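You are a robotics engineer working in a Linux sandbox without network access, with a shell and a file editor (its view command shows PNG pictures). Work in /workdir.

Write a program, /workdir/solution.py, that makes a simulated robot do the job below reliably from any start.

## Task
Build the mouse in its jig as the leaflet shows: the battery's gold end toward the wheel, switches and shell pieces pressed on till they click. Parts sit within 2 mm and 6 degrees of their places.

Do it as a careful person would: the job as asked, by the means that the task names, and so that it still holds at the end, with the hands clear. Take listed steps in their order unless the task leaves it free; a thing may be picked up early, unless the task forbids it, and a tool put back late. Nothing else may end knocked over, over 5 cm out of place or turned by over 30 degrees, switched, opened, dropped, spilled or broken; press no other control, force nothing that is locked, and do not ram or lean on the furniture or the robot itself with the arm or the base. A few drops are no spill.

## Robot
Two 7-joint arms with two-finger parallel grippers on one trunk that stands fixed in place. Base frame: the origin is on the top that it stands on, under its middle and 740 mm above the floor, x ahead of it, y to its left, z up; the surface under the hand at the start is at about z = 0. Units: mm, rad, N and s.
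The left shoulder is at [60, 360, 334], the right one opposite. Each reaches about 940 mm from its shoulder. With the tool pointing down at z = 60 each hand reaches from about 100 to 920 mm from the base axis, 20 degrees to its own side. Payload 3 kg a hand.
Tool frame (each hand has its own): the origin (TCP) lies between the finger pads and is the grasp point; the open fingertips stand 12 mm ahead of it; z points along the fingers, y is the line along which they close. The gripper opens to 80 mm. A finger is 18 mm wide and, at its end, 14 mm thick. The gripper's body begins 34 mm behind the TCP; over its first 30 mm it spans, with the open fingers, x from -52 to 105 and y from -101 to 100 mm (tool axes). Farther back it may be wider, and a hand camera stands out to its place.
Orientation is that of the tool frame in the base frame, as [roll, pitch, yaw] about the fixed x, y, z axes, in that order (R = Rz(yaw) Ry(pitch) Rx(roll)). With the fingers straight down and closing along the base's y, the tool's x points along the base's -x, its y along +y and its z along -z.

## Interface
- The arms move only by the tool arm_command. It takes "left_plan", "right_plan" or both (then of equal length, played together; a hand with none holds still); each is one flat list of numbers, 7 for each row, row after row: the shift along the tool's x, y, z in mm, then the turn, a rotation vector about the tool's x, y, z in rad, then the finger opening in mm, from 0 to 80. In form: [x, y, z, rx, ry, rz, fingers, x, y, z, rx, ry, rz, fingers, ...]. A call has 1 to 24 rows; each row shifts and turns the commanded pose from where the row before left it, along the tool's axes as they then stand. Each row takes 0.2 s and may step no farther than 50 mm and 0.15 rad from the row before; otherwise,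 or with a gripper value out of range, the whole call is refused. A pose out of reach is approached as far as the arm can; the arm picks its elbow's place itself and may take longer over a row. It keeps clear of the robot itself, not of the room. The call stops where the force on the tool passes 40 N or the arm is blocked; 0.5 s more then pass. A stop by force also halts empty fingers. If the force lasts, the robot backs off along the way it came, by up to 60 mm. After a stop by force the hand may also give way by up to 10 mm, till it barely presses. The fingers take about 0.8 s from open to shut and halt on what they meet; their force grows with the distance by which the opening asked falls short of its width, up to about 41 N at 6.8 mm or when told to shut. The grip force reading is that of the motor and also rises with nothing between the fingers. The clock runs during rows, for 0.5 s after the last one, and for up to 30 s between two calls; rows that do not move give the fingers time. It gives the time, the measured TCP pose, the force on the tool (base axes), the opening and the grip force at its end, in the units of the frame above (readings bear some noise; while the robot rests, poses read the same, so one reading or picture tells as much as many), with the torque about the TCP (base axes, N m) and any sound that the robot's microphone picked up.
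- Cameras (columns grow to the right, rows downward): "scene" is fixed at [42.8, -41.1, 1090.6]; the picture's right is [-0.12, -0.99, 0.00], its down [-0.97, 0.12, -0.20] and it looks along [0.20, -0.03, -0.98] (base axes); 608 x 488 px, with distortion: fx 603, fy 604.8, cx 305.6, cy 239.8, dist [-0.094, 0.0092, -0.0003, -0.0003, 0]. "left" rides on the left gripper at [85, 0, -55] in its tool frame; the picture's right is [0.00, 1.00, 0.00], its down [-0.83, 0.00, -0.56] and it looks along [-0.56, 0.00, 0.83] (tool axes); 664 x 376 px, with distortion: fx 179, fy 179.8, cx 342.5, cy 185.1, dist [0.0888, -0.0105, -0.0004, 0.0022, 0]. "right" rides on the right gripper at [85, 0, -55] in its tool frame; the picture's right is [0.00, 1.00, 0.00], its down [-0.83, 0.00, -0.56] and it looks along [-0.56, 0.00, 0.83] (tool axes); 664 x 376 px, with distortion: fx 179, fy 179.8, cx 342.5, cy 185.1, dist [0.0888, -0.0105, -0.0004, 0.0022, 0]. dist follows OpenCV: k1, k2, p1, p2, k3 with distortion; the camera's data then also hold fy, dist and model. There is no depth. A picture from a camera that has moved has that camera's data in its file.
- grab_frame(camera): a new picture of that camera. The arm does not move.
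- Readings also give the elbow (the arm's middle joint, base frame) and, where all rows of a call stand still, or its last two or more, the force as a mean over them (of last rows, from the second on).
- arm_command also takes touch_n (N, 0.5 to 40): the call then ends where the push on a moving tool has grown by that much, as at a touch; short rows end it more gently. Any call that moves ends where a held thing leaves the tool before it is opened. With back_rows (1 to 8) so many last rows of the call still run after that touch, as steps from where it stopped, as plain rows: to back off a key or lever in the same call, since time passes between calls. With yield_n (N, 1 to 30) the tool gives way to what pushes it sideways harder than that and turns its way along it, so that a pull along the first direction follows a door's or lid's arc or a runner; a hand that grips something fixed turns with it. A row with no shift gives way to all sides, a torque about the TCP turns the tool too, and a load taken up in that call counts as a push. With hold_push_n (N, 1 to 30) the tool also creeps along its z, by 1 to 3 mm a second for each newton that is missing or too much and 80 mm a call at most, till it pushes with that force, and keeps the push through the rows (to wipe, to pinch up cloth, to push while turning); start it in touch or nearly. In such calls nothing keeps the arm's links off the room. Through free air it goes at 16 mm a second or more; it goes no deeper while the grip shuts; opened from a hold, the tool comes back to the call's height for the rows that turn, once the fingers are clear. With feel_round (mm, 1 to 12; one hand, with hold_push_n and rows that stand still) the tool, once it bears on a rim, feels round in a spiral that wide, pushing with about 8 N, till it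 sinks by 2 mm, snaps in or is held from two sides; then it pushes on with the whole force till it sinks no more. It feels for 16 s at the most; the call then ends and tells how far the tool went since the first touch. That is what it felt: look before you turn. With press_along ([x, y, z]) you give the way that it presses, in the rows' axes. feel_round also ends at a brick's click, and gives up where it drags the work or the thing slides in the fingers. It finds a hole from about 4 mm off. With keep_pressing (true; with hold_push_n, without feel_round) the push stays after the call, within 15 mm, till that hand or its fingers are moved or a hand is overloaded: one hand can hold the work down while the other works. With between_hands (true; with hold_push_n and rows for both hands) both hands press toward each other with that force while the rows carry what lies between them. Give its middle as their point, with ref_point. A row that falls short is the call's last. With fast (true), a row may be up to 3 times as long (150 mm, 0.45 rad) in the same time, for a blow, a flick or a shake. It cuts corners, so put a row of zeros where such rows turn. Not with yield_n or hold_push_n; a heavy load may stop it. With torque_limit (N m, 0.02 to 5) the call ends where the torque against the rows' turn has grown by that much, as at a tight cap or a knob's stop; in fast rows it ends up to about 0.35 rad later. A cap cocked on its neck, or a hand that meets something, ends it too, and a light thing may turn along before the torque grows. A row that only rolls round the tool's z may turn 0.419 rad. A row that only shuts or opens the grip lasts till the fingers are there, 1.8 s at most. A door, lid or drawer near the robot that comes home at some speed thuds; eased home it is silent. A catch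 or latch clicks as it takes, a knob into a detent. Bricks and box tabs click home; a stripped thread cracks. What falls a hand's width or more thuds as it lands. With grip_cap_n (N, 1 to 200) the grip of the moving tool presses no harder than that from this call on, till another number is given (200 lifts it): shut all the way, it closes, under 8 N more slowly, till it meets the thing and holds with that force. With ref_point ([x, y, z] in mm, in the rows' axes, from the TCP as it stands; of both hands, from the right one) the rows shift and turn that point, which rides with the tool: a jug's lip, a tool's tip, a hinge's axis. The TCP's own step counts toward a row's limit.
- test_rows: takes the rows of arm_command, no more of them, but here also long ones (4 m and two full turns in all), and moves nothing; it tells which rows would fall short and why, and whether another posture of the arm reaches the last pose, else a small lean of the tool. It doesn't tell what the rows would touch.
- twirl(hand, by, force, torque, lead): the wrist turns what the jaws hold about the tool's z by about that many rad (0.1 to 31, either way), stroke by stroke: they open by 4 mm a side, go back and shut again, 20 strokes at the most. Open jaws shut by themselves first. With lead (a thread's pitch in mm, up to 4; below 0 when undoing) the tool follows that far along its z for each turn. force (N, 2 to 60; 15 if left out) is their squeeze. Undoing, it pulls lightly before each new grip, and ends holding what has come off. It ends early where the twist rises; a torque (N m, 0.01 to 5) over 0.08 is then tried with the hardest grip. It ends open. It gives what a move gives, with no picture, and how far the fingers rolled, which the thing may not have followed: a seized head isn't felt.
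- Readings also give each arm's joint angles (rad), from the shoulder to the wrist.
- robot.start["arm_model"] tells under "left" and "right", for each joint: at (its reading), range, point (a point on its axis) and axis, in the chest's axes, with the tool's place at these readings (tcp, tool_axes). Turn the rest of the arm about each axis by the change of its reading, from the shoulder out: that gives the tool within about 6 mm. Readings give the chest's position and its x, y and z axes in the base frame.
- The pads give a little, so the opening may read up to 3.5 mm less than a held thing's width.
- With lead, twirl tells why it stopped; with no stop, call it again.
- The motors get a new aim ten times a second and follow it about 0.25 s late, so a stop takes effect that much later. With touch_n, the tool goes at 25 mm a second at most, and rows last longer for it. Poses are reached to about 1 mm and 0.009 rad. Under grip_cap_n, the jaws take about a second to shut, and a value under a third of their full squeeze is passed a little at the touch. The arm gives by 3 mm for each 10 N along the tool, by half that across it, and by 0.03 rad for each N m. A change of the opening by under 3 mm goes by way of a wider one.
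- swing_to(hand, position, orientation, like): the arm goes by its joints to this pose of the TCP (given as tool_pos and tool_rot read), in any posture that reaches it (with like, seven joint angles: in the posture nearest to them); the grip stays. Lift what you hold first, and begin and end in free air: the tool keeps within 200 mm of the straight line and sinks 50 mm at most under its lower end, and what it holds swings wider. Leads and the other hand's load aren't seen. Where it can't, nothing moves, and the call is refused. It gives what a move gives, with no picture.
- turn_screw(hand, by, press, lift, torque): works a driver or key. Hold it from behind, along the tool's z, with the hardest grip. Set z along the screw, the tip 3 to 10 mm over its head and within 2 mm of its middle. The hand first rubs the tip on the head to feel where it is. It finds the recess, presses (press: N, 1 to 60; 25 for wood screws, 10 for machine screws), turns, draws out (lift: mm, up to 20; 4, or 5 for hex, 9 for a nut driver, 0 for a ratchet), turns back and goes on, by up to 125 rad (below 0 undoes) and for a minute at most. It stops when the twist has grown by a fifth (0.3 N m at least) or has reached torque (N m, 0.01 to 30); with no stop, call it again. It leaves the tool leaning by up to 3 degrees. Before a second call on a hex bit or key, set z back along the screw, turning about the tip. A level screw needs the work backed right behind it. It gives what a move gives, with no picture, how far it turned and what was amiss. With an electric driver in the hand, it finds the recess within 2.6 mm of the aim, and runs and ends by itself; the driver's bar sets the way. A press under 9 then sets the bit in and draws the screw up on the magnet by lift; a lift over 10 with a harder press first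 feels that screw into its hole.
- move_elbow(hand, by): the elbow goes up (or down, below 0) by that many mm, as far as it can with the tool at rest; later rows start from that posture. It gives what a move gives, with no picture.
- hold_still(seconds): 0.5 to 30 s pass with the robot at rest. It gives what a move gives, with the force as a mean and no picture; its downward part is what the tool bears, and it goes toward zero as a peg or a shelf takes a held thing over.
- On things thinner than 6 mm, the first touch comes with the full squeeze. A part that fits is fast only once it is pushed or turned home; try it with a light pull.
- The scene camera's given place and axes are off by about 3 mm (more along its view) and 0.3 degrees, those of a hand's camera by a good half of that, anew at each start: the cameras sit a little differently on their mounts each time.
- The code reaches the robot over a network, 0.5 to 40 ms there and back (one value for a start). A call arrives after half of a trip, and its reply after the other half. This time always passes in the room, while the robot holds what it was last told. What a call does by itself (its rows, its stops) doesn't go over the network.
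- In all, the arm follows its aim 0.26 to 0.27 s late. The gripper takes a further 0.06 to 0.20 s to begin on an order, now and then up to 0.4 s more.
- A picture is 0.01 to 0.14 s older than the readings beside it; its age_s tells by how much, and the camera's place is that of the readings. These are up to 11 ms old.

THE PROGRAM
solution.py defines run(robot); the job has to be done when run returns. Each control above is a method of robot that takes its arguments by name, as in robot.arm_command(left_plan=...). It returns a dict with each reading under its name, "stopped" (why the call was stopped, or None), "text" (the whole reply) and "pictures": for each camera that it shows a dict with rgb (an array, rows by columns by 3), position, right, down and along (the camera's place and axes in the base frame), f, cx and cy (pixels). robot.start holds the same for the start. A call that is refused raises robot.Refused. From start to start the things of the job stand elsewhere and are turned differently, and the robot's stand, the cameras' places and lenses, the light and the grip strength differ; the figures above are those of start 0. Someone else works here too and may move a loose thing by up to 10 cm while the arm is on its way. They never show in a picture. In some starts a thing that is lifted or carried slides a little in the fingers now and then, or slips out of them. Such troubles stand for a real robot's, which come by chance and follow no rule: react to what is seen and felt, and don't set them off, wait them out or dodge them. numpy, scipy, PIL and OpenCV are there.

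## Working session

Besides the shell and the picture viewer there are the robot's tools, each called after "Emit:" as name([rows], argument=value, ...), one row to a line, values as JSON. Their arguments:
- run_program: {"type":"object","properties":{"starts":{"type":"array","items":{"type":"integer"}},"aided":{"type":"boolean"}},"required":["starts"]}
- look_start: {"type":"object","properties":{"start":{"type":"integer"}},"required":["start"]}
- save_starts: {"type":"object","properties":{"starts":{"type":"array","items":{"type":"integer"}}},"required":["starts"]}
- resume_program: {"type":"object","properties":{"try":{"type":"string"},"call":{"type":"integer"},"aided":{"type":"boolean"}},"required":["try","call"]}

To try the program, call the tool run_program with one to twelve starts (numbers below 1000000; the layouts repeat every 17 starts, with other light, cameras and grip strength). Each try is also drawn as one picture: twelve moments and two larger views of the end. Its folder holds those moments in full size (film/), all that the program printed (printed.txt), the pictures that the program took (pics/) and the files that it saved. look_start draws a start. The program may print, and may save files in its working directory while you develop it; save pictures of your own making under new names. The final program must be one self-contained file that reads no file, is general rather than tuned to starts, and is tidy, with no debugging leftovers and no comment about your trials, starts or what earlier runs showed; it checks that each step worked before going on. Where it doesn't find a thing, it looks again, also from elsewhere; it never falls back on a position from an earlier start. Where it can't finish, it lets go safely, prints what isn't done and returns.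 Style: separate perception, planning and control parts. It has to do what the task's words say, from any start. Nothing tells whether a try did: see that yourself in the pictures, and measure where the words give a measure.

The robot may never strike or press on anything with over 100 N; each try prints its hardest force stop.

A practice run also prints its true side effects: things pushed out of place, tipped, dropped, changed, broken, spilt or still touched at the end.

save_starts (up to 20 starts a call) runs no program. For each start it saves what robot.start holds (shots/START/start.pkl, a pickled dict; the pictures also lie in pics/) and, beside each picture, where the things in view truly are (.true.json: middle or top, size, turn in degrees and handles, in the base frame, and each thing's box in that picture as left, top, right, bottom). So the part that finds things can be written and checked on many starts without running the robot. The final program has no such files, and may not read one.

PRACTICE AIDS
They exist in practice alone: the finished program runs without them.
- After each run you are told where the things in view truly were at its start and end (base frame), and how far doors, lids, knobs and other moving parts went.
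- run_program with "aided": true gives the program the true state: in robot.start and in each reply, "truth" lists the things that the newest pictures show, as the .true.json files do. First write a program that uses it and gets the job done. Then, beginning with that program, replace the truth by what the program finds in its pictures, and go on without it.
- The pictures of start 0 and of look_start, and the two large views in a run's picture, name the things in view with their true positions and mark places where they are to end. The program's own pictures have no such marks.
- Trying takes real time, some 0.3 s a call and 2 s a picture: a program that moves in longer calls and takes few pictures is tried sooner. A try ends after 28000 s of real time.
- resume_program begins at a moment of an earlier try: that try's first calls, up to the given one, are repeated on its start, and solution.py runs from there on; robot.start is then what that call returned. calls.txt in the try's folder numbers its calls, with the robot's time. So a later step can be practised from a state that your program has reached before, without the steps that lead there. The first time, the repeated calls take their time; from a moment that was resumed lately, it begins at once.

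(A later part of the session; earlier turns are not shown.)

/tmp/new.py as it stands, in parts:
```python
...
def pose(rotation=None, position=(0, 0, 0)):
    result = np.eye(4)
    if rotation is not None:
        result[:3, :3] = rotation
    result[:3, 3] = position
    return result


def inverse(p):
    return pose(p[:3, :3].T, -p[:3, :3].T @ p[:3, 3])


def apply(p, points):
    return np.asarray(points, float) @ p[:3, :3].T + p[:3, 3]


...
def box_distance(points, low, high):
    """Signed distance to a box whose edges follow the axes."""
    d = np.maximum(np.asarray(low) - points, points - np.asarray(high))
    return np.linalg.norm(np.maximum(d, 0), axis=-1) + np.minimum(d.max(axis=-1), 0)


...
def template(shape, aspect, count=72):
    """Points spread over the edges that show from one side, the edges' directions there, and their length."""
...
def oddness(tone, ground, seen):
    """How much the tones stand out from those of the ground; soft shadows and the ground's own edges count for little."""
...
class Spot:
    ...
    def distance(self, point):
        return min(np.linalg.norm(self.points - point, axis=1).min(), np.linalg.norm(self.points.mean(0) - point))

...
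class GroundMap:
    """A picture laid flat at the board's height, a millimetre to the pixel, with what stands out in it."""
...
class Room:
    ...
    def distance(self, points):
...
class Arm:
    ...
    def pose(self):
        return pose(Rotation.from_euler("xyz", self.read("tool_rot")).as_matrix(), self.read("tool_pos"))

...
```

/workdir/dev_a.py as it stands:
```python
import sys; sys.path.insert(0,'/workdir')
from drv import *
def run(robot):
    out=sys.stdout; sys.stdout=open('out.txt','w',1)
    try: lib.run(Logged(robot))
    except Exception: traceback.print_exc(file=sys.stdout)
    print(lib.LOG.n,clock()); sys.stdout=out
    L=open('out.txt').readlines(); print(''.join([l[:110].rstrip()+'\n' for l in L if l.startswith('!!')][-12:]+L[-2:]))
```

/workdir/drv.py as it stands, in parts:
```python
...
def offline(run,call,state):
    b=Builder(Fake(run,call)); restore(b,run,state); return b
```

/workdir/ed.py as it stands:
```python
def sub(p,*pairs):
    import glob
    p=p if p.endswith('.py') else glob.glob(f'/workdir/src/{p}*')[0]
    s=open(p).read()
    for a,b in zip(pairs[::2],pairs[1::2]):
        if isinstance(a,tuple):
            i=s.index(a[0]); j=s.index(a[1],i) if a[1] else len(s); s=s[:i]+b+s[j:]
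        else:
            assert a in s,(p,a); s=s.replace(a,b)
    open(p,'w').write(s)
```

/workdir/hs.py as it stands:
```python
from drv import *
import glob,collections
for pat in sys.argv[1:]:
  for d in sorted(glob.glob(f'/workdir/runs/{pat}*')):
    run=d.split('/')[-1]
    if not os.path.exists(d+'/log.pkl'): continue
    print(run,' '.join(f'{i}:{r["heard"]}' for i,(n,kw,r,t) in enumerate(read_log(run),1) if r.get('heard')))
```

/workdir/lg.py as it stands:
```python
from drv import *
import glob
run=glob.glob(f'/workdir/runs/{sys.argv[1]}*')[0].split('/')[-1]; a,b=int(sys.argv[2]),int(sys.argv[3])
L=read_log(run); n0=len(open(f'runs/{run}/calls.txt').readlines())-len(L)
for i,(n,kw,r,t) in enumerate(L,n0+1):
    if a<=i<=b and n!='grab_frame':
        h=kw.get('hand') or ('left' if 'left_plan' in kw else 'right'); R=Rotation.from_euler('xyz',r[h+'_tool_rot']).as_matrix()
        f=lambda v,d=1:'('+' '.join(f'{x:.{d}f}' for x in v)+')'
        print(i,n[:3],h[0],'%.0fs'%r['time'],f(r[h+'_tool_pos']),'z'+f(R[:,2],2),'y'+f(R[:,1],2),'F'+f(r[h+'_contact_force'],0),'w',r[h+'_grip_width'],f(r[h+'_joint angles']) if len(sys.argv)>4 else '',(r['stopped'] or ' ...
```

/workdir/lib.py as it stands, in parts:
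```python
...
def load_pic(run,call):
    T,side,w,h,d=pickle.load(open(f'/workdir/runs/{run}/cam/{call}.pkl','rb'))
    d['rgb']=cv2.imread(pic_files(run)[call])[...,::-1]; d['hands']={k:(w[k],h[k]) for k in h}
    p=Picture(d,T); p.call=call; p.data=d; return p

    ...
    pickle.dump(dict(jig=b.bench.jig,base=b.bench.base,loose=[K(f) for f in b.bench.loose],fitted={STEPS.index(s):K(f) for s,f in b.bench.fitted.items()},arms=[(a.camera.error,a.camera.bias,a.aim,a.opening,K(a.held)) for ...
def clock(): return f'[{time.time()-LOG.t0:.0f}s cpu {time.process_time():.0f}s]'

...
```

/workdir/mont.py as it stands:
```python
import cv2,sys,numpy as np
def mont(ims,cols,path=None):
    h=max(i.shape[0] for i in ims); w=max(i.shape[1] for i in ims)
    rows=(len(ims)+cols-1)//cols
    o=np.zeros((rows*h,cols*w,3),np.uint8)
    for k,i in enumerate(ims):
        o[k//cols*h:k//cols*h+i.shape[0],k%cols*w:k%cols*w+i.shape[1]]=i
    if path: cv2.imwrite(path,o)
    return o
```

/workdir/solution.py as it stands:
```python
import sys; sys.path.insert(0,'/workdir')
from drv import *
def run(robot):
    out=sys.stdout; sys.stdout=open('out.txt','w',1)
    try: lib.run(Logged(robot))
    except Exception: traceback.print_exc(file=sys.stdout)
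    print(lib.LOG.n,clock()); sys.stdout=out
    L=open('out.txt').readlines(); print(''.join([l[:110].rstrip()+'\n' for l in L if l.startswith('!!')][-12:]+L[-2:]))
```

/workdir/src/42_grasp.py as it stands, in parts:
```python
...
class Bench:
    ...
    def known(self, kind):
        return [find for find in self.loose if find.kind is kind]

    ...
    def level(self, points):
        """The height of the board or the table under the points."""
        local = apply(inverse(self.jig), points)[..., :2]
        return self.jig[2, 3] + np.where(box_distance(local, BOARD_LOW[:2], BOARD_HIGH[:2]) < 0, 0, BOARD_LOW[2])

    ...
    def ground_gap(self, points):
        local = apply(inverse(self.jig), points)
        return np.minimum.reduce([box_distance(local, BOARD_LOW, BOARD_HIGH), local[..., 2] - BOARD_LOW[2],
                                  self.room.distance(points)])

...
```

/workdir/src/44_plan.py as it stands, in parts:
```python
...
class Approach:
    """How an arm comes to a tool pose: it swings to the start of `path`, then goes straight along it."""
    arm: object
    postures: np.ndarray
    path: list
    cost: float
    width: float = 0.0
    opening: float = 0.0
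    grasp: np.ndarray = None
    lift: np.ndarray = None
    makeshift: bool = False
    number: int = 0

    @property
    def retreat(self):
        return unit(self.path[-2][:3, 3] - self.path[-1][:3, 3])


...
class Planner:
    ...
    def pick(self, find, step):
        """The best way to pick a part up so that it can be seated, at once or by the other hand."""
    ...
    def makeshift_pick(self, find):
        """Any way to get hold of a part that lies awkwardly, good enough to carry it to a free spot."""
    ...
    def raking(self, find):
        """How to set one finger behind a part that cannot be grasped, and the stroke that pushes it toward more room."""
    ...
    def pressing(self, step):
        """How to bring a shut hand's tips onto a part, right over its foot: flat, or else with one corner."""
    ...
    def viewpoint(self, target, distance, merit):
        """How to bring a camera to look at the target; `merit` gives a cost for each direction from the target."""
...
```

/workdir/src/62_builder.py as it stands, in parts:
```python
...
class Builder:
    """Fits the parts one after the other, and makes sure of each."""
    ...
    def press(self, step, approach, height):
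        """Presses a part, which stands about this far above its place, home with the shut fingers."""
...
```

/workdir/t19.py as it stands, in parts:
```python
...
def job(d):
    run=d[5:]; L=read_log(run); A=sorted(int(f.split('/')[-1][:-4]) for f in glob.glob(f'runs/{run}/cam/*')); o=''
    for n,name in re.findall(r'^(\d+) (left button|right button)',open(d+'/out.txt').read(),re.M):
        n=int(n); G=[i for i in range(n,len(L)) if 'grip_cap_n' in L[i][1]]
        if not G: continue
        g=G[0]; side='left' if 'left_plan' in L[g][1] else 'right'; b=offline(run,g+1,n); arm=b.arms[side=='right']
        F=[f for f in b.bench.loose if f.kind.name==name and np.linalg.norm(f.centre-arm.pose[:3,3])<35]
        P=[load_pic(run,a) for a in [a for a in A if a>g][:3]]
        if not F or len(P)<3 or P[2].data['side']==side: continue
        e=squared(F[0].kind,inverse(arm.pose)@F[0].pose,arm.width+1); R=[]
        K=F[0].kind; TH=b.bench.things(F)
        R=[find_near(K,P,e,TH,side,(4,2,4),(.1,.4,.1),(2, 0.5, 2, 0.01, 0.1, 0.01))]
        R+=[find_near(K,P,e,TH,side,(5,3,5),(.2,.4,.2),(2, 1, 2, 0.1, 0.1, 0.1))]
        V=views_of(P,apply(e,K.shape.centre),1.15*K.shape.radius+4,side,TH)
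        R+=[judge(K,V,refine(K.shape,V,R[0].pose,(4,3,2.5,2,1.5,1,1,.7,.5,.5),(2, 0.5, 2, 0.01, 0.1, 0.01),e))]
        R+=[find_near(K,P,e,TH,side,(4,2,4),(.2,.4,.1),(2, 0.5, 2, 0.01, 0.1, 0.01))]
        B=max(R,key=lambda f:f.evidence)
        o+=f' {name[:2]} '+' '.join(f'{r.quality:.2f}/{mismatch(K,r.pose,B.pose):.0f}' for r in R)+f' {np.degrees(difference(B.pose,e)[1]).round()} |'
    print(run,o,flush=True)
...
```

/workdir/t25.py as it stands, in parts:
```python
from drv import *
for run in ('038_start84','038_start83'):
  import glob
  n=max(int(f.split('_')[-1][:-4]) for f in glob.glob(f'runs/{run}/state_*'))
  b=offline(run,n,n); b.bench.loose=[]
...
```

```bash
cd /workdir && cat > t26.py <<'EOF'
import resource
M=lambda:resource.getrusage(0).ru_maxrss>>10
from drv import *
import tracemalloc,glob
print('import',M())
run='038_start84'; n=min(int(f.split('_')[-1][:-4]) for f in glob.glob(f'runs/{run}/state_*'))
b=offline(run,n,n); print('builder',M(),n)
calls=sorted(int(f.split('/')[-1][:-4]) for f in glob.glob(f'runs/{run}/cam/*'))
tracemalloc.start(); G=[]
def rep(t): c,p=tracemalloc.get_traced_memory(); print(t,c>>20,p>>20,M()); tracemalloc.reset_peak()
for c in [c for c in calls if 50<c<n][:8]:
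    p=load_pic(run,c); G.append(GroundMap(p,b.bench)); rep(f'map z{p.pose[2,3]:.0f} {G[-1].grid.shape} {G[-1].tone.dtype} {G[-1].oddness.dtype}')
G=[]; rep('free')
for K in KINDS:
    for a in range(260): template(K.shape,a)
rep('templates')
f=b.bench.known(BATTERY)[0]
b.planner.pick(f,STEPS[5]); rep('pick'); b.planner.makeshift_pick(f); rep('makeshift'); b.planner.raking(f); rep('rake'); b.planner.viewpoint(f.centre,105,from_above); rep('view')
EOF
python t26.py
```

```text
import 95
builder 115 140
map z95 (264, 264, 3) float32 float32 9 56 173
map z122 (348, 348, 3) float32 float32 13 26 173
map z101 (288, 288, 3) float32 float32 16 25 173
map z146 (408, 408, 3) float32 float32 23 40 173
map z95 (264, 264, 3) float32 float32 26 33 173
map z115 (324, 324, 3) float32 float32 30 41 173
map z88 (252, 252, 3) float32 float32 32 39 173
map z106 (300, 300, 3) float32 float32 36 45 173
free 6 36 173
templates 16 21 173
pick 18 268 438
makeshift 18 257 469
rake 18 423 675
view 18 73 675
```

```bash
cd /workdir && cat src/40_kin.py; python - <<'EOF'
from lib import *
print(len(FINGER_MARKS),len(BODY_MARKS),len(BODY_SKIN))
EOF
```

```text
# =============================================================================
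# PLANNING: postures of the arms and ways between them
# =============================================================================

HAND_BALLS = np.array([(0, y, -66, 40) for y in (-72, -36, 0, 36, 72)]
                      + [(85, 0, -55, 24), (50, 0, -70, 15), (-38, 0, -58, 25), (0, -40, -15, 22), (0, 40, -15, 22),
                         (0, 0, -125, 58), (0, 0, -175, 55), (0, 0, -215, 55)], float)
WRIST_BALLS = 3
EASY_RANGE = np.array([(-2.2, 2.2), (-1.1, 1.6), (-1.25, 1.25), (0.6, 3), (-2.5, 2.5), (-0.35, 3), (-4, 4)])
LOOSE_TOP = 48.0
COLUMN_BERTH = 94.0


class Kinematics:
    """One arm as a chain of joints; all methods take many postures at once."""

    def __init__(self, model, chest):
        self.rest = np.array(model["at"])
        self.low, self.high = np.clip(np.array(model["range"]) + (0.04, -0.04), *EASY_RANGE.T[..., None]).T
        self.points = np.array(model["point"]) + chest
        self.axes = unit(model["axis"])
        self.tool = pose(np.array(model["tool_axes"]).T, np.array(model["tcp"]) + chest)
        self.cross = np.array([np.cross(np.eye(3), a) for a in self.axes])
        self.shoulder = self.points[0]
        self.radii = np.r_[HAND_BALLS[:, 3], 72, 62, 62, 80, 72, 68, 68]

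    def forward(self, joints):
        """Tool poses, and the points and directions of the joints' axes."""
        joints = np.atleast_2d(joints)
        frame = np.tile(np.eye(4), (len(joints), 1, 1))
        points, axes = [], []
        for i, angle in enumerate((joints - self.rest).T):
            points.append(frame[:, :3, :3] @ self.points[i] + frame[:, :3, 3])
            axes.append(frame[:, :3, :3] @ self.axes[i])
            step = np.tile(np.eye(4), (len(joints), 1, 1))
            angle, k = angle[:, None, None], self.cross[i]
            step[:, :3, :3] += np.sin(angle) * k + (1 - np.cos(angle)) * (k @ k)
            step[:, :3, 3] = self.points[i] - step[:, :3, :3] @ self.points[i]
            frame = frame @ step
        return frame @ self.tool, np.stack(points, 1), np.stack(axes, 1)

    def margin(self, joints):
        return np.minimum(joints - self.low, self.high - joints)

    def solve(self, targets, seeds, rounds=45, relax=True):
        """Joint angles for the target poses, and which of them are reached."""
        joints = np.array(seeds, float)
        targets = np.broadcast_to(targets, (len(joints), 4, 4))
        for step in range(rounds + 1):
            tool, points, axes = self.forward(joints)
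            miss = np.c_[(targets[:, :3, 3] - tool[:, :3, 3]) / 300,
                         turn_vector(targets[:, :3, :3] @ tool[:, :3, :3].transpose(0, 2, 1))]
            if step == rounds:
                break
            jacobian = np.concatenate([np.cross(axes, tool[:, None, :3, 3] - points) / 300, axes], 2)
            ease = np.clip(self.margin(joints) / 0.25, 0.08, 1)[..., None] * jacobian
            undo = ease @ np.linalg.inv(jacobian.transpose(0, 2, 1) @ ease + 3e-4 * np.eye(6))
            drift = np.zeros_like(joints)
            if relax and step < rounds - 8:
                drift = 0.25 * (np.exp((self.low - joints) / 0.25) - np.exp((joints - self.high) / 0.25))
                drift[:, 2] -= 0.04 * joints[:, 2]
            rest = miss - np.einsum("nj,njk->nk", drift, jacobian)
            change = drift + np.einsum("njk,nk->nj", undo, rest)
            change *= np.minimum(1, 0.45 / np.maximum(np.abs(change).max(1, keepdims=True), 1e-9))
            joints = np.clip(joints + change, self.low + 0.02, self.high - 0.02)
        return joints, np.linalg.norm(miss, axis=1) < 1.5e-3

    def seeds(self, target):
        """Postures with the elbow up from which to look for a way to the target."""
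        reach = target[:3, 3] - 200 * target[:3, 2] - self.shoulder
        bearing = np.arctan2(reach[1], reach[0]) * self.axes[0, 2]
        return np.array([(bearing, -0.2, 0, 2.4, forearm, 0.9, roll)
                         for forearm, roll in ((0, -2.7), (0, -0.8), (0, 1.1), (1.5, -2.2), (1.5, 0.6),
                                               (-1.5, -2.2), (-1.5, 0.6))])

    def balls(self, joints):
        """Centres of balls that cover the hand, the wrist, the forearm and the upper arm."""
        tool, points, _ = self.forward(joints)
        hand = apply_each(tool, HAND_BALLS[:, :3])
        shoulder, upper, elbow, wrist = (points[:, i] for i in (1, 2, 3, 4))
        links = [wrist, 0.7 * wrist + 0.3 * elbow, 0.35 * wrist + 0.65 * elbow, elbow,
                 0.85 * upper + 0.15 * shoulder, 0.55 * upper + 0.45 * shoulder, 0.25 * upper + 0.75 * shoulder]
        return np.concatenate([hand, np.stack(links, 1)], 1)

    def strain(self, joints):
        return np.exp(-self.margin(joints) / 0.15).sum(-1) + 0.3 * np.abs(joints[..., 2]) + 0.08 * joints[..., 4] ** 2


class Room:
    """What stands fixed: the walls, the rack, the trunk, the arms' feet and the leaflet behind the work board."""

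    def __init__(self, shoulders):
        self.shoulders = shoulders
        self.leaflet_foot = None

    def distance(self, points):
        drum = np.maximum(np.hypot(points[..., 0], points[..., 1]) - 55, points[..., 2] - 95)
        gaps = [drum, box_distance(points, (-110, -28, 86), (82, 28, 116)),
                segment_distance(points, (0, 0, 110), (-230, 0, 900)) - 28]
        if self.leaflet_foot is None:
            gaps.append(np.maximum(points[..., 2] - LEAFLET_TOP, 450 - points[..., 0]))
        else:
            x, y, z = np.moveaxis(apply(inverse(self.leaflet_foot), points), -1, 0)
            gaps += [np.maximum.reduce([0.566 * z - 0.824 * x, z - LEAFLET_TOP, np.abs(y) - 265]), 190 - x, 635 - np.abs(y)]
        for shoulder in self.shoulders:
            x, y, z = np.moveaxis(points - shoulder * (1, 1, 0), -1, 0)
            y, taper = np.abs(y), 0.2 * np.clip(z - 14, 0, 170)
            foot = np.maximum.reduce([y - 95 + taper, 0.66 * x + 0.75 * y - 76 + taper / 2, x - 72, -160 - x, z - 145])
            gaps += [foot - 2, segment_distance(points, shoulder * (1, 1, 0), shoulder) - COLUMN_BERTH]
        return np.minimum.reduce(gaps)


class Reach:
    """Chooses postures for an arm, and ways between postures, that touch nothing."""

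    def __init__(self, kinematics, room):
        self.kin, self.room = kinematics, room
        self.random = np.random.default_rng(0)
        self.refused = []

    def fixed_gap(self, balls, hand):
        """The least gap that an arm's balls, or the first of them, leave to the room and to the other arm's column.

        With `hand`, the hand too must stay clear of the room and above all loose parts.
        """
        number = np.arange(balls.shape[1])
        radii, in_hand, top = self.kin.radii[number], number < len(HAND_BALLS) - WRIST_BALLS, self.kin.shoulder * (1, -1, 1)
        column = segment_distance(balls, top * (1, 1, 0), top) - np.where(in_hand, 96, 146)
        room = np.where((hand | ~in_hand) & (number < len(self.kin.radii) - 2), self.room.distance(balls), np.inf)
        ground = np.where(hand | (number >= len(HAND_BALLS) - 1), balls[..., 2] - LOOSE_TOP, np.inf)
        return (np.minimum.reduce([column, room, ground]) - radii).min(1)

    def clearance(self, joints, others=None, hand=True):
        """The least gap to what is fixed and to the other arm's balls."""
        balls, first = self.kin.balls(joints), 0 if hand else len(HAND_BALLS) - WRIST_BALLS
        gap = self.fixed_gap(balls, hand)
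        if others is not None:
            between = np.linalg.norm(balls[:, :, None] - others, axis=-1) - self.kin.radii[:, None] - self.kin.radii
            gap = np.minimum(gap, between[:, first:].min((1, 2)))
        return gap

    def awkwardness(self, tools):
        """A quick guess at the cost of tool poses; infinite for most of those that the arm cannot take."""
        balls = apply_each(tools, HAND_BALLS[:, :3])
        folded = ramp(np.linalg.norm(balls[:, -1] - self.kin.shoulder, axis=1), 310, 200)
        return np.where((self.fixed_gap(balls, False) > 3) & (folded < 1), 2 * folded, np.inf)

    def postures(self, chains, others=None, near=None):
        """For each chain of nearby tool poses, the easiest postures along it and their strain (inf: none)."""
        chains = np.array(chains)
        seeds = np.array([self.kin.seeds(chain[0]) for chain in chains])
        count = seeds.shape[1]
        joints, track, cost = seeds.reshape(-1, 7), [], 0
        for i in range(chains.shape[1]):
            joints, reached = self.kin.solve(np.repeat(chains[:, i], count, 0), joints, 12 if i else 45, relax=not i)
            gap = self.clearance(joints, others, hand=False)
            fine = reached & (gap > 3)
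            if i:
                fine &= np.abs(joints - track[-1]).max(1) < 1.0
            cost = np.maximum(cost, np.where(fine, self.kin.strain(joints) + np.exp(-np.maximum(gap, 0) / 15), np.inf))
            track.append(joints)
        for refused in self.refused:
            cost = cost + 4 * np.exp(-np.square(np.stack(track) - refused) @ (2, 2, 2, 2, 1, 1, 0.2)).max(0)
        if near is not None:
            cost = cost + 0.02 * np.abs(joints - near).sum(1)
        best = cost.reshape(-1, count).argmin(1) + count * np.arange(len(chains))
        return np.stack(track, 1)[best], cost[best]

    def way_is_free(self, a, b, others):
        share = np.linspace(0, 1, 25)
        joints = a + share[:, None] * (b - a)
        gaps = self.clearance(joints, others)
        needed = np.minimum(20, np.minimum(gaps[0] + 40 * share, gaps[-1] + 40 * (1 - share)) - 3)
        tool = self.kin.forward(joints)[0][:, :3, 3]
        return bool((gaps >= needed).all() and tool[:, 2].min() > 0.88 * min(tool[0, 2], tool[-1, 2])
                    and segment_distance(tool, tool[0], tool[-1] + 1e-3).max() < 170)

    def way(self, a, b, others):
        """Postures to swing through on a short free way, ending with b, or None."""
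        if self.way_is_free(a, b, others):
            return [b]
        spread = np.linspace(0.03, 0.7, 400)[:, None]
        vias = a + self.random.uniform(0.1, 0.9, spread.shape) * (b - a) + self.random.normal(0, spread, (len(spread), 7))
        vias[:, 1] -= self.random.uniform(0, 0.6, len(vias))
        vias = np.clip(vias, self.kin.low + 0.1, self.kin.high - 0.1)
        vias = vias[self.clearance(vias, others) > 20]
        tools = self.kin.forward(np.r_[[a, b], vias])[0][:, :3, 3]
        detours = sum(np.linalg.norm(tools[2:] - tools[i], axis=1) + 60 * np.abs(vias - end).max(1) for i, end in enumerate((a, b)))
        ends = [], []
        for via in vias[np.argsort(detours + tools[2:, 2])]:
            free = self.way_is_free(a, via, others), self.way_is_free(via, b, others)
            if all(free):
                return [via, b]
            if any(free):
                ends[free[1]].append(via)
        for first, second in itertools.product(ends[0][:40:3], ends[1][:40:3]):
            if self.way_is_free(first, second, others):
                return [first, second, b]
        return None
80 74 1839
```

```bash
cd /workdir && cat > e.py <<'EOF'
from ed import sub
sub('40','''    def distance(self, points):
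''','''    def distance(self, points):
        if points.size > 1e5 and len(points) > 1:
            return np.concatenate([self.distance(half) for half in np.array_split(points, 2)])
''')
sub('42','''        local = apply(inverse(self.jig), points)
        return np.minimum.reduce([box_distance(local, BOARD_LOW''','''        if points.size > 1e5 and len(points) > 1:
            return np.concatenate([self.ground_gap(half) for half in np.array_split(points, 2)])
        local = apply(inverse(self.jig), points)
        return np.minimum.reduce([box_distance(local, BOARD_LOW''')
sub('40','''        if points.size > 1e5 and len(points) > 1:
            return np.concatenate([self.distance(half) for half in np.array_split(points, 2)])
''','')
sub('lib.py',"cpu {time.process_time():.0f}s]'","cpu {time.process_time():.0f}s {__import__(\"resource\").getrusage(0).ru_maxrss>>10}M]'")
EOF
python e.py; python t26.py | tail -4; cat dev_b.py
```

```text
pick 18 82 195
makeshift 18 171 310
rake 18 124 310
view 18 73 310
import sys; sys.path.insert(0,'/workdir')
from drv import *
def job(robot):
    b=Builder(robot); b.persist(b.scout.find_board,3)
    b.scout.last_seen=np.array([118,-130,0.]); s=STEPS[11]
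    for t in STEPS[:11]: b.bench.fitted[t]=Find(t.kind,b.bench.goal(t))
    b.scout.examine(np.array([363,-52,25.]))
    def f():
        print(lib.LOG.n, s.kind.name, dump(b), clock()); b.fetch(s)
    b.persist(f,10)
def run(robot):
    out=sys.stdout; sys.stdout=open('out.txt','w',1)
    try: job(Logged(robot))
    except Exception: traceback.print_exc(file=sys.stdout)
    print(lib.LOG.n,clock()); sys.stdout=out
```

```bash
cd /workdir && cp dev_a.py dev_c.py && cat >> dev_c.py <<'EOF'
_fit=Builder.fit
def fit(self,step):
    _fit(self,step)
    if step in STEPS[9:12]:
        for s in (STEPS[9],STEPS[8]):
            a=self.planner.pressing(s)
            if a: self.press(s,a,0)
Builder.fit=fit
EOF
cp dev_c.py solution.py
```

```text
(no output)
```

Emit:
run_program(starts=[115,130,102,110,92,94], aided=true)

```text
start 115: the simulator could not run this start; take another

start 130: the program ran to its end; ended at 1701 s after 853 calls; force stops 0; side effects: none; picture: runs/039_start130/film.png
truly, at the start (base frame, mm): sensor lens middle [122.0, -46.0, 8.0], turned -137.0 degrees; mouse circuit board middle [242.0, 272.0, 21.0], turned -165.0 degrees; steel weight middle [416.0, 18.0, 19.0], turned 75.0 degrees; steel weight middle [101.0, -2.0, 7.0], turned -140.0 degrees; scroll wheel middle [255.0, 50.0, 26.0], turned -90.0 degrees; mouse battery middle [162.0, 192.0, 19.0], turned -59.0 degrees; nose strip middle [366.0, 21.0, 16.0], turned 171.0 degrees; orange speed key middle [406.0, -91.0, 16.0], turned -145.0 degrees; left mouse button middle [346.0, -201.0, 20.0], turned -49.0 degrees; right mouse button middle [335.0, -87.0, 20.0], turned -76.0 degrees; teal palm cover middle [333.0, 235.0, 28.0], turned -136.0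 degrees; mouse leaflet middle [578.0, -57.0, 133.0], turned -90.0 degrees; brown work board middle [300.0, -35.0, 15.0], turned -90.0 degrees
truly, at the end (base frame, mm): steel weight middle [227.0, -19.0, 22.0], turned -14.0 degrees; scroll wheel middle [284.0, -36.0, 37.0], turned -90.0 degrees; mouse battery middle [226.0, -35.0, 22.0], turned 90.0 degrees; nose strip middle [302.0, -35.0, 27.0], turned -90.0 degrees; orange speed key middle [264.0, -35.0, 37.0], turned -90.0 degrees; left mouse button middle [281.0, -19.0, 33.0], turned -89.0 degrees; right mouse button middle [281.0, -52.0, 33.0], turned -90.0 degrees; teal palm cover middle [225.0, -36.0, 33.0], turned -90.0 degrees
!! 221 it is no longer where it was seen
The mouse is built.
848 [2693s cpu 365s 594M]

start 102: the simulator could not run this start; take another

start 110: the program ran to its end; ended at 2040 s after 1068 calls; force stops 0; side effects: none; picture: runs/039_start110/film.png
truly, at the start (base frame, mm): sensor lens middle [408.0, -113.0, 20.0], turned -174.0 degrees; mouse circuit board middle [477.0, 111.0, 21.0], turned -28.0 degrees; steel weight middle [424.0, -217.0, 19.0], turned -85.0 degrees; steel weight middle [245.0, -168.0, 19.0], turned 66.0 degrees; scroll wheel middle [305.0, 50.0, 26.0], turned -90.0 degrees; mouse battery middle [161.0, -170.0, 7.0], turned -33.0 degrees; red microswitch middle [377.0, 88.0, 17.0], turned 124.0 degrees; red microswitch middle [426.0, 196.0, 17.0], turned -150.0 degrees; nose strip middle [377.0, -299.0, 16.0], turned -132.0 degrees; orange speed key middle [237.0, -310.0, 16.0], turned -8.0 degrees; left mouse button middle [420.0, -237.0, 21.0], turned 37.0 degrees; right mouse button middle [326.0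, -108.0, 20.0], turned -142.0 degrees; teal palm cover middle [184.0, -10.0, 22.0], turned -153.0 degrees; mouse leaflet middle [635.0, -31.0, 133.0], turned -90.0 degrees; brown work board middle [350.0, -35.0, 15.0], turned -90.0 degrees; grey mouse base middle [300.0, -35.0, 19.0], turned -90.0 degrees
truly, at the end (base frame, mm): sensor lens middle [313.0, -20.0, 26.0], turned -91.0 degrees; mouse circuit board middle [327.0, -21.0, 34.0], turned -92.0 degrees; steel weight middle [277.0, -37.0, 23.0], turned 86.0 degrees; steel weight middle [277.0, -3.0, 29.0], turned -179.0 degrees; scroll wheel middle [335.0, -23.0, 41.0], turned -92.0 degrees; mouse battery middle [277.0, -20.0, 26.0], turned -89.0 degrees; red microswitch middle [338.0, -9.0, 33.0], turned -91.0 degrees; red microswitch middle [338.0, -34.0, 29.0], turned 87.0 degrees; nose strip middle [353.0, -21.0, 31.0], turned -90.0 degrees; left mouse button middle [332.0, -17.0, 46.0], turned -86.0 degrees; right mouse button middle [326.0, -108.0, 20.0], turned -142.0 degrees; teal palm cover middle [184.0, -10.0, 22.0], turned -153.0 degrees
!! 637 it does not sit in its place
!! 679 it does not sit in its place
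Stopped at the left button: it was not found. Not fitted: left button, right button, palm cover.
1064 [3132s cpu 606s 1068M]

start 92: the simulator could not run this start; take another

start 94: the program ran to its end; ended at 1835 s after 938 calls; force stops 1, the hardest at 40 N; side effects: none; picture: runs/039_start94/film.png
truly, at the start (base frame, mm): sensor lens middle [389.0, 213.0, 20.0], turned -22.0 degrees; mouse circuit board middle [442.0, 124.0, 21.0], turned 168.0 degrees; steel weight middle [221.0, -147.0, 19.0], turned 47.0 degrees; steel weight middle [421.0, -81.0, 19.0], turned -22.0 degrees; scroll wheel middle [305.0, 50.0, 26.0], turned -90.0 degrees; mouse battery middle [200.0, -94.0, 19.0], turned 119.0 degrees; red microswitch middle [309.0, -138.0, 17.0], turned -143.0 degrees; red microswitch middle [345.0, 256.0, 17.0], turned 103.0 degrees; nose strip middle [202.0, -202.0, 16.0], turned -115.0 degrees; orange speed key middle [154.0, -186.0, 2.0], turned -7.0 degrees; left mouse button middle [359.0, -188.0, 20.0], turned 130.0 degrees; right mouse button middle [204.0, -271.0, 20.0], turned -7.0 degrees; teal palm cover middle [258.0, 129.0, 29.0], turned -119.0 degrees; mouse leaflet middle [629.0, -59.0, 133.0], turned -90.0 degrees; brown work board middle [350.0, -35.0, 15.0], turned -90.0 degrees; grey mouse base middle [300.0, -35.0, 19.0], turned -90.0 degrees
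truly, at the end (base frame, mm): sensor lens middle [312.0, -36.0, 22.0], turned -91.0 degrees; mouse circuit board middle [326.0, -36.0, 30.0], turned -90.0 degrees; steel weight middle [275.0, -52.0, 22.0], turned 113.0 degrees; steel weight middle [276.0, -19.0, 22.0], turned 37.0 degrees; scroll wheel middle [333.0, -36.0, 37.0], turned -90.0 degrees; mouse battery middle [275.0, -35.0, 21.0], turned -89.0 degrees; red microswitch middle [337.0, -49.0, 27.0], turned 90.0 degrees; nose strip middle [351.0, -36.0, 27.0], turned -85.0 degrees; orange speed key middle [313.0, -36.0, 37.0], turned -90.0 degrees; left mouse button middle [331.0, -19.0, 33.0], turned -90.0 degrees; right mouse button middle [204.0, -271.0, 20.0], turned -7.0 degrees; teal palm cover middle [258.0, 129.0, 29.0], turned -119.0 degrees
!! 215 the left arm stopped in a swing: stopped (left hand): the force on the tool passed its limit at 40 N (t
!! 576 it does not sit in its place
Stopped at the left button: it was not found. Not fitted: left button, right button, palm cover.
934 [2893s cpu 474s 1442M]
```

```bash
cd /workdir; cp dev_a.py solution.py; for s in 115 102 92; do echo == $s; ls -la --time-style=full-iso runs/039_start$s/out.txt | cut -c30-70; grep 'M\]' runs/039_start$s/out.txt | tail -2; tail -2 runs/039_start$s/out.txt | cut -c1-150; cat runs/039_start$s/printed.txt | tail -3; done; grep -h 'M\]' runs/039_start{130,110,94}/out.txt | tr '\n' ' '; python hs.py 039
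```

```text
== 115
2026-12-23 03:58:57.611729587 +0000 runs/
  examined 66 [ 360. -105.   17.] 146 3 False ('nose strip', array([ 364.3, -106.1,   16. ]), 0.74)
  examined 75 [ 397. -141.   17.] 115 2 False ('weight', array([ 395.2, -130.1,   18.8]), 0.92)
== 102
 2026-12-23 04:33:37.303805599 +0000 runs
331 battery  [1388s cpu 236s 747M]
340 battery  [1428s cpu 249s 782M]
  examined 561 [ 214. -172.   16.] 24 2 False None
  examined 570 [ 302. -116.   16.] 47 3 True None
== 92
 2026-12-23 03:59:49.639731489 +0000 runs
  examined 93 [429. -49.  25.] 1143 2 False ('right button', array([430.8, -72.8,  19.9]), 1.08)
  examined 99 [ 399. -111.   17.] 193 2 False ('lens', array([ 399. , -111.7,   19.2]), 0.98)
205 lens  [993s cpu 154s 586M] 221 lens  [1056s cpu 185s 594M] 252 circuit board  [1101s cpu 189s 594M] 283 switch  [1167s cpu 194s 594M] 317 switch  [1240s cpu 200s 594M] 339 wheel  [1287s cpu 204s 594M] 367 battery  [1345s cpu 210s 594M] 422 weight  [1479s cpu 218s 594M] 485 weight  [1632s cpu 254s 594M] 506 speed key  [1670s cpu 261s 594M] 572 nose strip  [1807s cpu 269s 594M] 645 left button  [1932s cpu 277s 594M] 728 right button  [2064s cpu 289s 594M] 811 palm cover  [2211s cpu 301s 594M] 848 [2693s cpu 365s 594M] 128 lens  [982s cpu 276s 1068M] 149 circuit board  [1011s cpu 279s 1068M] 170 switch  [1045s cpu 283s 1068M] 210 switch  [1120s cpu 294s 1068M] 231 wheel  [1161s cpu 297s 1068M] 259 battery  [1215s cpu 303s 1068M] 282 weight  [1260s cpu 308s 1068M] 310 weight  [1324s cpu 317s 1068M] 339 speed key  [1396s cpu 325s 1068M] 441 nose strip  [1636s cpu 338s 1068M] 547 left button  [1866s cpu 353s 1068M] 638 left button  [2032s cpu 367s 1068M] 680 left button  [2098s cpu 376s 1068M] 1064 [3132s cpu 606s 1068M] 135 lens  [947s cpu 155s 867M] 158 circuit board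  [978s cpu 158s 867M] 179 switch  [1016s cpu 162s 867M] 201 switch  [1049s cpu 166s 867M] 216 switch  [1076s cpu 169s 867M] 242 wheel  [1130s cpu 172s 867M] 270 battery  [1186s cpu 178s 867M] 291 weight  [1238s cpu 183s 867M] 319 weight  [1297s cpu 193s 867M] 342 speed key  [1351s cpu 200s 867M] 407 nose strip  [1545s cpu 208s 867M] 482 left button  [1691s cpu 217s 867M] 577 left button  [1880s cpu 233s 867M] 934 [2893s cpu 474s 1442M] 039_start102 190:snap 229:snap
039_start110 203:snap 224:snap 434:snap 495:snap 506:pop 516:snap 517:pop 521:snap 522:pop 526:snap 527:pop 531:snap 532:pop 616:snap 645:pop 664:snap 965:pop
039_start115 
039_start130 311:snap 332:snap 565:snap 628:snap 712:snap 794:snap 839:snap
039_start92 
039_start94 193:snap 235:snap 400:snap 465:snap 543:pop 555:snap 560:snap
```

```bash
cd /workdir && sed -n '/nose strip  \[/,$p' runs/039_start94/out.txt | grep -v -e still -e REFUSED | cut -c1-170 | head -42; echo; sed -n '/nose strip  \[/,$p' runs/039_start110/out.txt | grep -v -e still -e REFUSED | cut -c1-170 | head -60
```

```text
407 nose strip  [1545s cpu 208s 867M]
  again 0.55 0.2 cost 5.6
  grasp left [-0.35  0.06 -0.07] [ 0.2  0.1 -0. ] width 8.4 of 9.4 [ 0.   0.2 -0.3] 1.1
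  held 3 [-1.24  0.25 -0.2 ] [-0.4  0.3 -1.9] 45 1.31 8.3
  held 2 [-0.7   0.1  -0.67] [ 0.1  6.4 -0. ] 29 1.21 8.3
  grasp right [-0.06  0.25 -0.14] [0.  0.  0.1] width 8.6 of 9.4 [ 0.  -0.8  0.5] 0
  held 3 [-0.21  0.37  0.64] [-0.2 -7.1  0.4] 41 1.39 8.6
  hover 462 right [-0.34 53.65 31.76] [-123.1 -123.9   -7.5]
  held 1 [ 0.18 -0.06  0.2 ] [ 0.1  0.2 -0. ] 24 1.15 8.6
   poke [-0.19 -0.37  0.18] 4 0 8.6
  base 472 [-0.35 -0.48 -0.03] [-0.  -0.  -0.5] 1.52 placed [0.21 0.02 0.41] [ 2.2 -1.5 -1.9] 0.95 true [ 0.1  0.4 -0.3] yaw -92.0 tilt 0
   press nose strip 476 [0.49 0.06 0.43] [-0.2  0.1  0.2] {'snaps': 4, 'pops': 0} [-0.05 55.4  39.1 ] [-0. -0. -1.]
   press speed key 481 [0.65 0.68 0.15] [-0.1  0.1  0.2] {'snaps': 4, 'pops': 0} [ 0.24 23.93 49.58] [ 0.  0. -1.]
482 left button  [1691s cpu 217s 867M]
  review 487 [-0.28  0.02  0.22] [ 0.1 -0.2  0. ] 0.94
  again 1.11 0.23 cost 4.4
  grasp left [-0.35 -0.03 -0.09] [0.  0.2 0.2] width 8.9 of 10.0 [ 0.4 -0.3  0.3] 0
  held 3 [-0.32  0.32  0.36] [-1.   0.5  0.5] 112 0.98 8.8
  held 2 [ 0.23 -0.2   0.88] [ 0.9  0.4 -0.6] 131 1.08 8.8
  grasp right [ 0.14 -0.18 -0.17] [ 0.1 -0.   0. ] width 54.0 of 56.0 [-0.1 -0.1  0. ] 0
  held 3 [ 0.14 -0.26  0.59] [0.3 1.3 0.5] 126 0.86 54.0
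  hover 540 right [-21.06  32.16  21.95] [165.8 -32.2  42.2]
  held 1 [ 0.22 -0.15  0.14] [-1.8 -3.3  0.9] 116 1.05 53.5
   poke [0.11 1.23 7.92] 4 1 53.5
  base 551 [ 0.35 -0.49 -0.03] [-0.  0. -1.] 1.69 placed [0.91 1.23 4.42] [2.1 0.3 0.7] 0.68 true [-0.6  0.4 -4.3] yaw -91.0 tilt 2
   press nose strip 555 [0.61 0.08 0.52] [-0.  -0.  -0.1] {'snaps': 5, 'pops': 1} [ 5.9  55.5  38.81] [-0.  0. -1.]
   press left button 560 [-0.33  0.1   1.32] [ 0.   0.1 -0.1] {'snaps': 6, 'pops': 1} [-27.18  24.87  45.61] [-0.  0. -1.]
  base 566 [ 0.53 -0.15 -0.04] [-0.   0.  -0.9] 1.68 placed [0.19 0.26 3.3 ] [5.4 0.2 0.9] 0.76 true [ 0.   0.8 -3.1] yaw -90.0 tilt 0
   press left button 570 [0.85 0.56 1.53] [ 0.1  0.  -0.2] {'snaps': 6, 'pops': 1} [-27.16  24.88  45.61] [-0.  0. -1.]
  base 576 [ 0.98 -0.3  -0.05] [-0.   0.  -0.1] 1.7 placed [0.01 0.47 2.98] [5.3 0.3 0.3] 0.77 true [ 0.2  0.6 -2.8] yaw -90.0 tilt 0
!! 576 it does not sit in its place 
577 left button  [1880s cpu 233s 867M]
  examined 638 [271. 340.  19.] 63 3 True None
  examined 644 [242. 352.  16.] 17 2 False None
  examined 720 [314. 114.  16.] 14 2 False None
  in mouse 738 [-18.  30.  23.] 0.2 -0.02
  in mouse 738 [-17.  37.  26.] 0.04 -0.34
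  in mouse 738 [-16.  31.  22.] 0.42 0.1
  in mouse 738 [-12.  28.  28.] -0.04 -0.27
  in mouse 738 [-13.  38.  18.] 0.07 -0.06
  in mouse 738 [-9. 30. 26.] -0.06 -0.02
  in mouse 738 [-12.  28.  28.] 0.04 -0.17

441 nose strip  [1636s cpu 338s 1068M]
  again 0.57 0.23 cost 4.6
  grasp left [ 0.35 -0.37 -0.07] [0.  0.2 0.2] width 8.4 of 9.4 [ 0.  -0.2 -0.2] 0
  held 3 [-0.49 -0.    0.22] [0.1 0.1 0.7] 46 1.3 8.4
  held 2 [ 0.65 -0.02 -0.56] [ 0.2  0.6 -0.3] 27 1.18 8.4
  grasp right [-0.03  0.25 -0.14] [ 0.1  0.1 -0. ] width 8.7 of 9.4 [-1.2 -1.1  1. ] 0
  held 3 [-0.15  0.08 -0.37] [-0.4 -1.   0.6] 42 1.36 8.6
  hover 492 right [-0.02 55.38 30.45] [-126.  -127.2   -0.7]
  held 1 [ 0.27 -0.04  0.3 ] [-0.3  0.1  0.1] 38 1.27 8.6
   poke [0.08 0.16 0.13] 4 0 8.6
  base 502 [-0.11 -1.24 -0.05] [ 0.   0.  -1.1] 1.55 placed [ 0.28  0.12 -0.17] [ 3.4 -0.7 -0.7] 1.05 true [0.8 0.  0.2] yaw -92.0 tilt 0
   press nose strip 506 [ 0.82  0.78 -2.29] [-0.1  0.  -0.1] {'snaps': 4, 'pops': 1} [ 5.88 55.51 38.81] [ 0.  0. -1.]
   press speed key 511 [0.25 0.65 0.46] [-0.2  0.   0.1] {'snaps': 4, 'pops': 1} [-0.26 24.47 49.57] [ 0.  0. -1.]
   press nose strip 516 [1.02 0.68 0.41] [-0.1 -0.1 -0.1] {'snaps': 5, 'pops': 1} [ 5.88 55.51 38.81] [ 0.  0. -1.]
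   press nose strip 521 [0.42 0.38 0.41] [-0.1 -0.1 -0.1] {'snaps': 6, 'pops': 2} [ 5.88 55.51 38.81] [ 0.  0. -1.]
   press nose strip 526 [0.72 0.58 0.21] [0.1 0.  0. ] {'snaps': 7, 'pops': 3} [ 5.88 55.51 38.81] [ 0.  0. -1.]
   press nose strip 531 [0.32 0.68 0.41] [ 0.3 -0.1  0. ] {'snaps': 8, 'pops': 4} [ 5.88 55.51 38.81] [ 0.  0. -1.]
   press speed key 536 [0.05 0.75 0.16] [ 0.  -0.   0.1] {'snaps': 8, 'pops': 5} [-0.26 24.47 49.57] [ 0.  0. -1.]
   press switch 541 [0.92 0.37 0.03] [ 0.4 -0.1  0. ] {'snaps': 8, 'pops': 5} [19.43 42.07 32.19] [ 0.  0. -1.]
   press switch 546 [0.79 0.67 0.23] [ 0.   0.  -0.1] {'snaps': 8, 'pops': 5} [-18.21  38.89  32.19] [ 0.  0. -1.]
547 left button  [1866s cpu 353s 1068M]
  again 1.06 1.16 cost 4.3
  grasp left [-0.14  0.32  0.37] [-0.2  0.1  0.1] width 9.2 of 10.0 [ 0.6  1.3 -0.5] 0
  held 3 [1.31 0.24 1.59] [ 6.2 -5.7  2. ] 96 0.82 9.2
  held 2 [ 0.15 -0.03 -0.18] [-0.4 -0.1 -0.4] 99 0.89 9.2
  grasp right [ 0.57 -0.93  0.58] [-0.  -0.1 -0.1] width 54.1 of 56.0 [ 0.  -0.4  0.4] 0
  held 3 [-0.04 -0.23  0.18] [0.2 0.3 0.4] 127 0.87 54.1
  hover 597 right [-26.5   34.4   17.24] [155.9 -30.4  63.9]
  held 1 [ 0.14  0.09 -0.2 ] [ 0.3 -2.2  0.5] 102 1.08 54.0
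   poke [0.05 0.42 9.81] 8 5 54.0
   poke [-0.17 -0.07  9.69] 8 5 54.0
   poke [0.3  0.07 6.64] 8 5 54.0
  base 612 [-0.17 -1.05 -0.05] [ 0.   0.  -0.5] 1.68 placed [0.68 1.03 3.92] [ 0.8 -0.1 -0. ] 0.81 true [-0.6  0.1 -2.8] yaw -91.0 tilt 2
   press nose strip 616 [0.03 1.81 0.82] [-0.1  0.2 -0.1] {'snaps': 9, 'pops': 5} [-0.05 55.4  39.1 ] [ 0.  0. -1.]
   press left button 621 [0.16 0.51 1.32] [-0.1  0.1  0. ] {'snaps': 9, 'pops': 5} [-27.09  24.93  45.61] [ 0.  0. -1.]
  base 627 [ 0.18 -0.46 -0.05] [ 0.   0.  -0.9] 1.68 placed [0.3  0.46 2.25] [ 2.4 -0.1 -0.3] 0.88 true [ 0.2  0.3 -2.1] yaw -91.0 tilt 0
   press left button 631 [0.54 0.75 1.22] [-0.  -0.   0.2] {'snaps': 9, 'pops': 5} [-27.16  24.88  45.61] [ 0.  0. -1.]
  base 637 [ 0.18 -0.71 -0.05] [ 0.   0.  -0.7] 1.68 placed [0.4  0.83 2.21] [ 3.3 -0.8 -1.1] 0.92 true [-0.9  0.3 -2. ] yaw -91.0 tilt 0
!! 637 it does not sit in its place 
638 left button  [2032s cpu 367s 1068M]
  again 1.06 0.3 cost 2.4
  grasp right [0.23 0.79 1.44] [-0.1 -0.2  0.5] width 53.3 of 56.0 [-0.3 -0.5  3.4] 0
  held 3 [-1.14 -0.83  1.83] [-2.   1.  -0.3] 121 0.84 53.3
  hover 662 right [-21.45  31.63  24.96] [167.6 -32.8  43.9]
  held 1 [-0.35 -0.25 -0.91] [-0.3 -3.6  0.7] 107 1.03 53.3
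   poke [-0.91  0.72 14.51] 10 6 53.4
  base 673 [-2.07 -1.48 -0.05] [0.  0.  0.5] 0.23 placed [ 3.32 -0.55  8.86] [-0.6 15.5 -1.6] 0.44 true [ 1.6 -1.7  4.3] yaw -87.0 tilt 16
  base 679 [-4.36 -2.68 -0.04] [0.  0.  2.4] 0.34 placed [-1.08  2.56  2.12] [7.7 6.4 4.6] -0.28 true [ 0.4 -9.5 11. ] yaw -87.0 tilt 16
!! 679 it does not sit in its place 
680 left button  [2098s cpu 376s 1068M]
  examined 692 [252.  -6.  17.] 143 3 True None
  examined 749 [159. -32.   4.] 20 2 False None
  examined 761 [279.   4.  16.] 170 3 True None
  examined 767 [351.  -3.  16.] 17 2 False None
  examined 788 [250.  -8.  16.] 115 3 True None
  examined 804 [218.  -4.  16.] 9 2 False None
  examined 809 [50. 37.  4.] 11 2 False None
  examined 823 [ 38. -52.   4.] 8 2 False None
  in mouse 848 [-12.  35.  26.] 0.37 -0.04
  in mouse 848 [-9. 33. 35.] 0.44 0.13
```

```bash
cd /workdir && python lg.py 039_start110 505 507;  python lg.py 039_start110 515 517; python lg.py 039_start110 520 522; python lg.py 039_start110 615 622; echo; python lg.py 039_start94 475 477; python lg.py 039_start94 542 545;python lg.py 039_start94 554 556; grep "press nose" runs/039_start130/out.txt | cut -c1-130; python t23.py | grep 039
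```

```text
505 swi r 916s (353.9 -41.9 58.7) z(0.00 -0.00 -1.00) y(-0.02 -1.00 0.00) F(-1 0 -0) w 0.0   
506 arm r 920s (354.9 -40.9 48.5) z(-0.00 -0.00 -1.00) y(-0.02 -1.00 0.00) F(-0 1 2) w 0.0  ight hand): the force on the tool changed by as mu pop
507 arm r 922s (355.2 -41.1 109.6) z(0.00 -0.00 -1.00) y(-0.02 -1.00 0.00) F(-1 -0 1) w 0.0   
515 swi r 937s (354.1 -42.5 58.2) z(-0.00 -0.00 -1.00) y(-0.02 -1.00 0.00) F(0 0 1) w 0.0   
516 arm r 941s (355.1 -41.0 51.2) z(0.00 -0.00 -1.00) y(-0.02 -1.00 0.00) F(-1 -1 1) w 0.0  ight hand): the force on the tool changed by as mu snap
517 arm r 943s (353.5 -40.4 108.3) z(0.00 -0.00 -1.00) y(-0.02 -1.00 0.00) F(0 -0 -0) w 0.0   pop
520 swi r 947s (353.9 -42.1 58.3) z(-0.00 -0.00 -1.00) y(-0.02 -1.00 0.00) F(0 -0 -0) w 0.0   
521 arm r 952s (354.5 -41.3 51.2) z(0.00 -0.00 -1.00) y(-0.02 -1.00 0.00) F(-0 0 4) w 0.0  ight hand): the force on the tool changed by as mu snap
522 arm r 954s (354.4 -41.1 109.1) z(0.00 -0.00 -1.00) y(-0.02 -1.00 0.00) F(1 0 -0) w 0.0   pop
615 swi r 1137s (354.4 -35.3 58.9) z(-0.00 -0.00 -1.00) y(-0.01 -1.00 0.00) F(0 -1 -0) w 0.0   
616 arm r 1141s (354.3 -33.3 51.9) z(-0.00 -0.00 -1.00) y(-0.01 -1.00 0.00) F(-0 -1 2) w 0.0  ight hand): the force on the tool changed by as mu snap
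617 arm r 1142s (353.4 -35.6 110.6) z(-0.00 -0.00 -1.00) y(-0.01 -1.00 0.00) F(-0 -0 0) w 0.0   
618 swi r 1147s (323.8 -7.7 110.0) z(0.00 -0.00 -1.00) y(-1.00 0.01 -0.00) F(-1 -0 0) w 0.0   
619 arm r 1148s (324.7 -7.7 80.0) z(0.00 -0.00 -1.00) y(-1.00 0.01 -0.00) F(-0 -1 -0) w 0.0   
620 swi r 1149s (323.9 -7.9 69.3) z(0.00 -0.00 -1.00) y(-1.00 0.01 -0.00) F(0 0 0) w 0.0   
621 arm r 1154s (324.2 -7.3 58.9) z(-0.00 -0.00 -1.00) y(-1.00 0.01 0.00) F(0 1 2) w 0.0  ight hand): the force on the tool changed by as mu 
622 arm r 1156s (320.8 -8.3 109.1) z(0.00 -0.00 -1.00) y(-1.00 0.01 -0.00) F(-0 0 0) w 0.0   

475 swi r 924s (355.1 -35.0 59.8) z(-0.00 -0.00 -1.00) y(-0.00 -1.00 0.00) F(0 0 1) w 0.0   
476 arm r 928s (355.4 -35.1 51.5) z(-0.00 -0.00 -1.00) y(-0.00 -1.00 0.00) F(-1 0 4) w 0.0  ight hand): the force on the tool changed by as mu 
477 arm r 930s (355.2 -34.8 108.8) z(-0.00 -0.00 -1.00) y(-0.00 -1.00 0.00) F(0 1 -0) w 0.0   
542 swi r 1057s (330.0 -13.7 48.0) z(-0.10 -0.44 -0.89) y(-0.93 0.37 -0.07) F(0 -1 -0) w 53.5   
543 arm r 1060s (331.3 -13.7 43.3) z(-0.10 -0.44 -0.89) y(-0.93 0.37 -0.07) F(0 -1 -0) w 53.5  ight hand): the force on the tool changed by as mu pop
544 arm r 1062s (331.0 -14.6 43.3) z(-0.10 -0.44 -0.89) y(-0.93 0.36 -0.07) F(1 -0 -0) w 58.6   
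545 arm r 1064s (333.0 -15.3 111.4) z(-0.10 -0.44 -0.89) y(-0.93 0.36 -0.07) F(-0 -0 -0) w 58.6   
554 swi r 1079s (355.3 -42.2 58.9) z(-0.00 -0.00 -1.00) y(-0.02 -1.00 0.00) F(0 0 1) w 0.0   
555 arm r 1083s (355.5 -42.2 51.3) z(-0.00 -0.00 -1.00) y(-0.02 -1.00 0.00) F(-1 -1 2) w 0.0  ight hand): the force on the tool changed by as mu snap
556 arm r 1085s (354.0 -40.9 109.3) z(0.00 -0.00 -1.00) y(-0.02 -1.00 0.00) F(1 1 1) w 0.0   
   press nose strip 639 [ 0.17 -1.41  0.38] [ 0.  -0.   0.2] {'snaps': 4, 'pops': 0} [-2.97 55.42 39.1 ] [-0.  0. -1.]
   press nose strip 722 [ 0.89  0.48 -0.11] [ 0.1 -0.  -0.1] {'snaps': 5, 'pops': 0} [10.58 55.26 39.1 ] [-0.  0. -1.]
   press nose strip 805 [-0.36 -0.57 -2.95] [-0.  -0.3  0. ] {'snaps': 6, 'pops': 0} [ 0.79 58.04 43.94] [ 0.46  0.12 -0.88]
039_start110 l r [-26.  34.  17.] z[ 0.65 -0.27 -0.71] | w54 f4.7 b2.2 z28.7  | w54 f4.3 b1.9 z28.6  | w54 f2.7 b1.0 z25.6  | w59 f4.4 b1.4 z25.4 
039_start110 l r [-21.  32.  25.] z[ 0.46 -0.15 -0.87] | w53 f10.1 b5.2 z41.0  | w58 f10.9 b4.3 z40.9 
039_start130 l r [-23.  33.  22.] z[ 0.19 -0.09 -0.98] | w54 f3.5 b2.0 z33.3  | w54 f0.9 b0.9 z29.7  | w59 f3.0 b0.9 z29.7 
039_start130 r l [24. 34. 23.] z[-0.13 -0.09 -0.99] | w54 f3.3 b1.8 z34.4  | w54 f1.5 b2.0 z31.1  | w59 f3.5 b2.0 z31.1 
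039_start94 l r [-21.  32.  22.] z[ 0.44 -0.19 -0.88] | w54 f3.4 b2.1 z31.3 pop | w59 f5.2 b1.5 z31.3 
```

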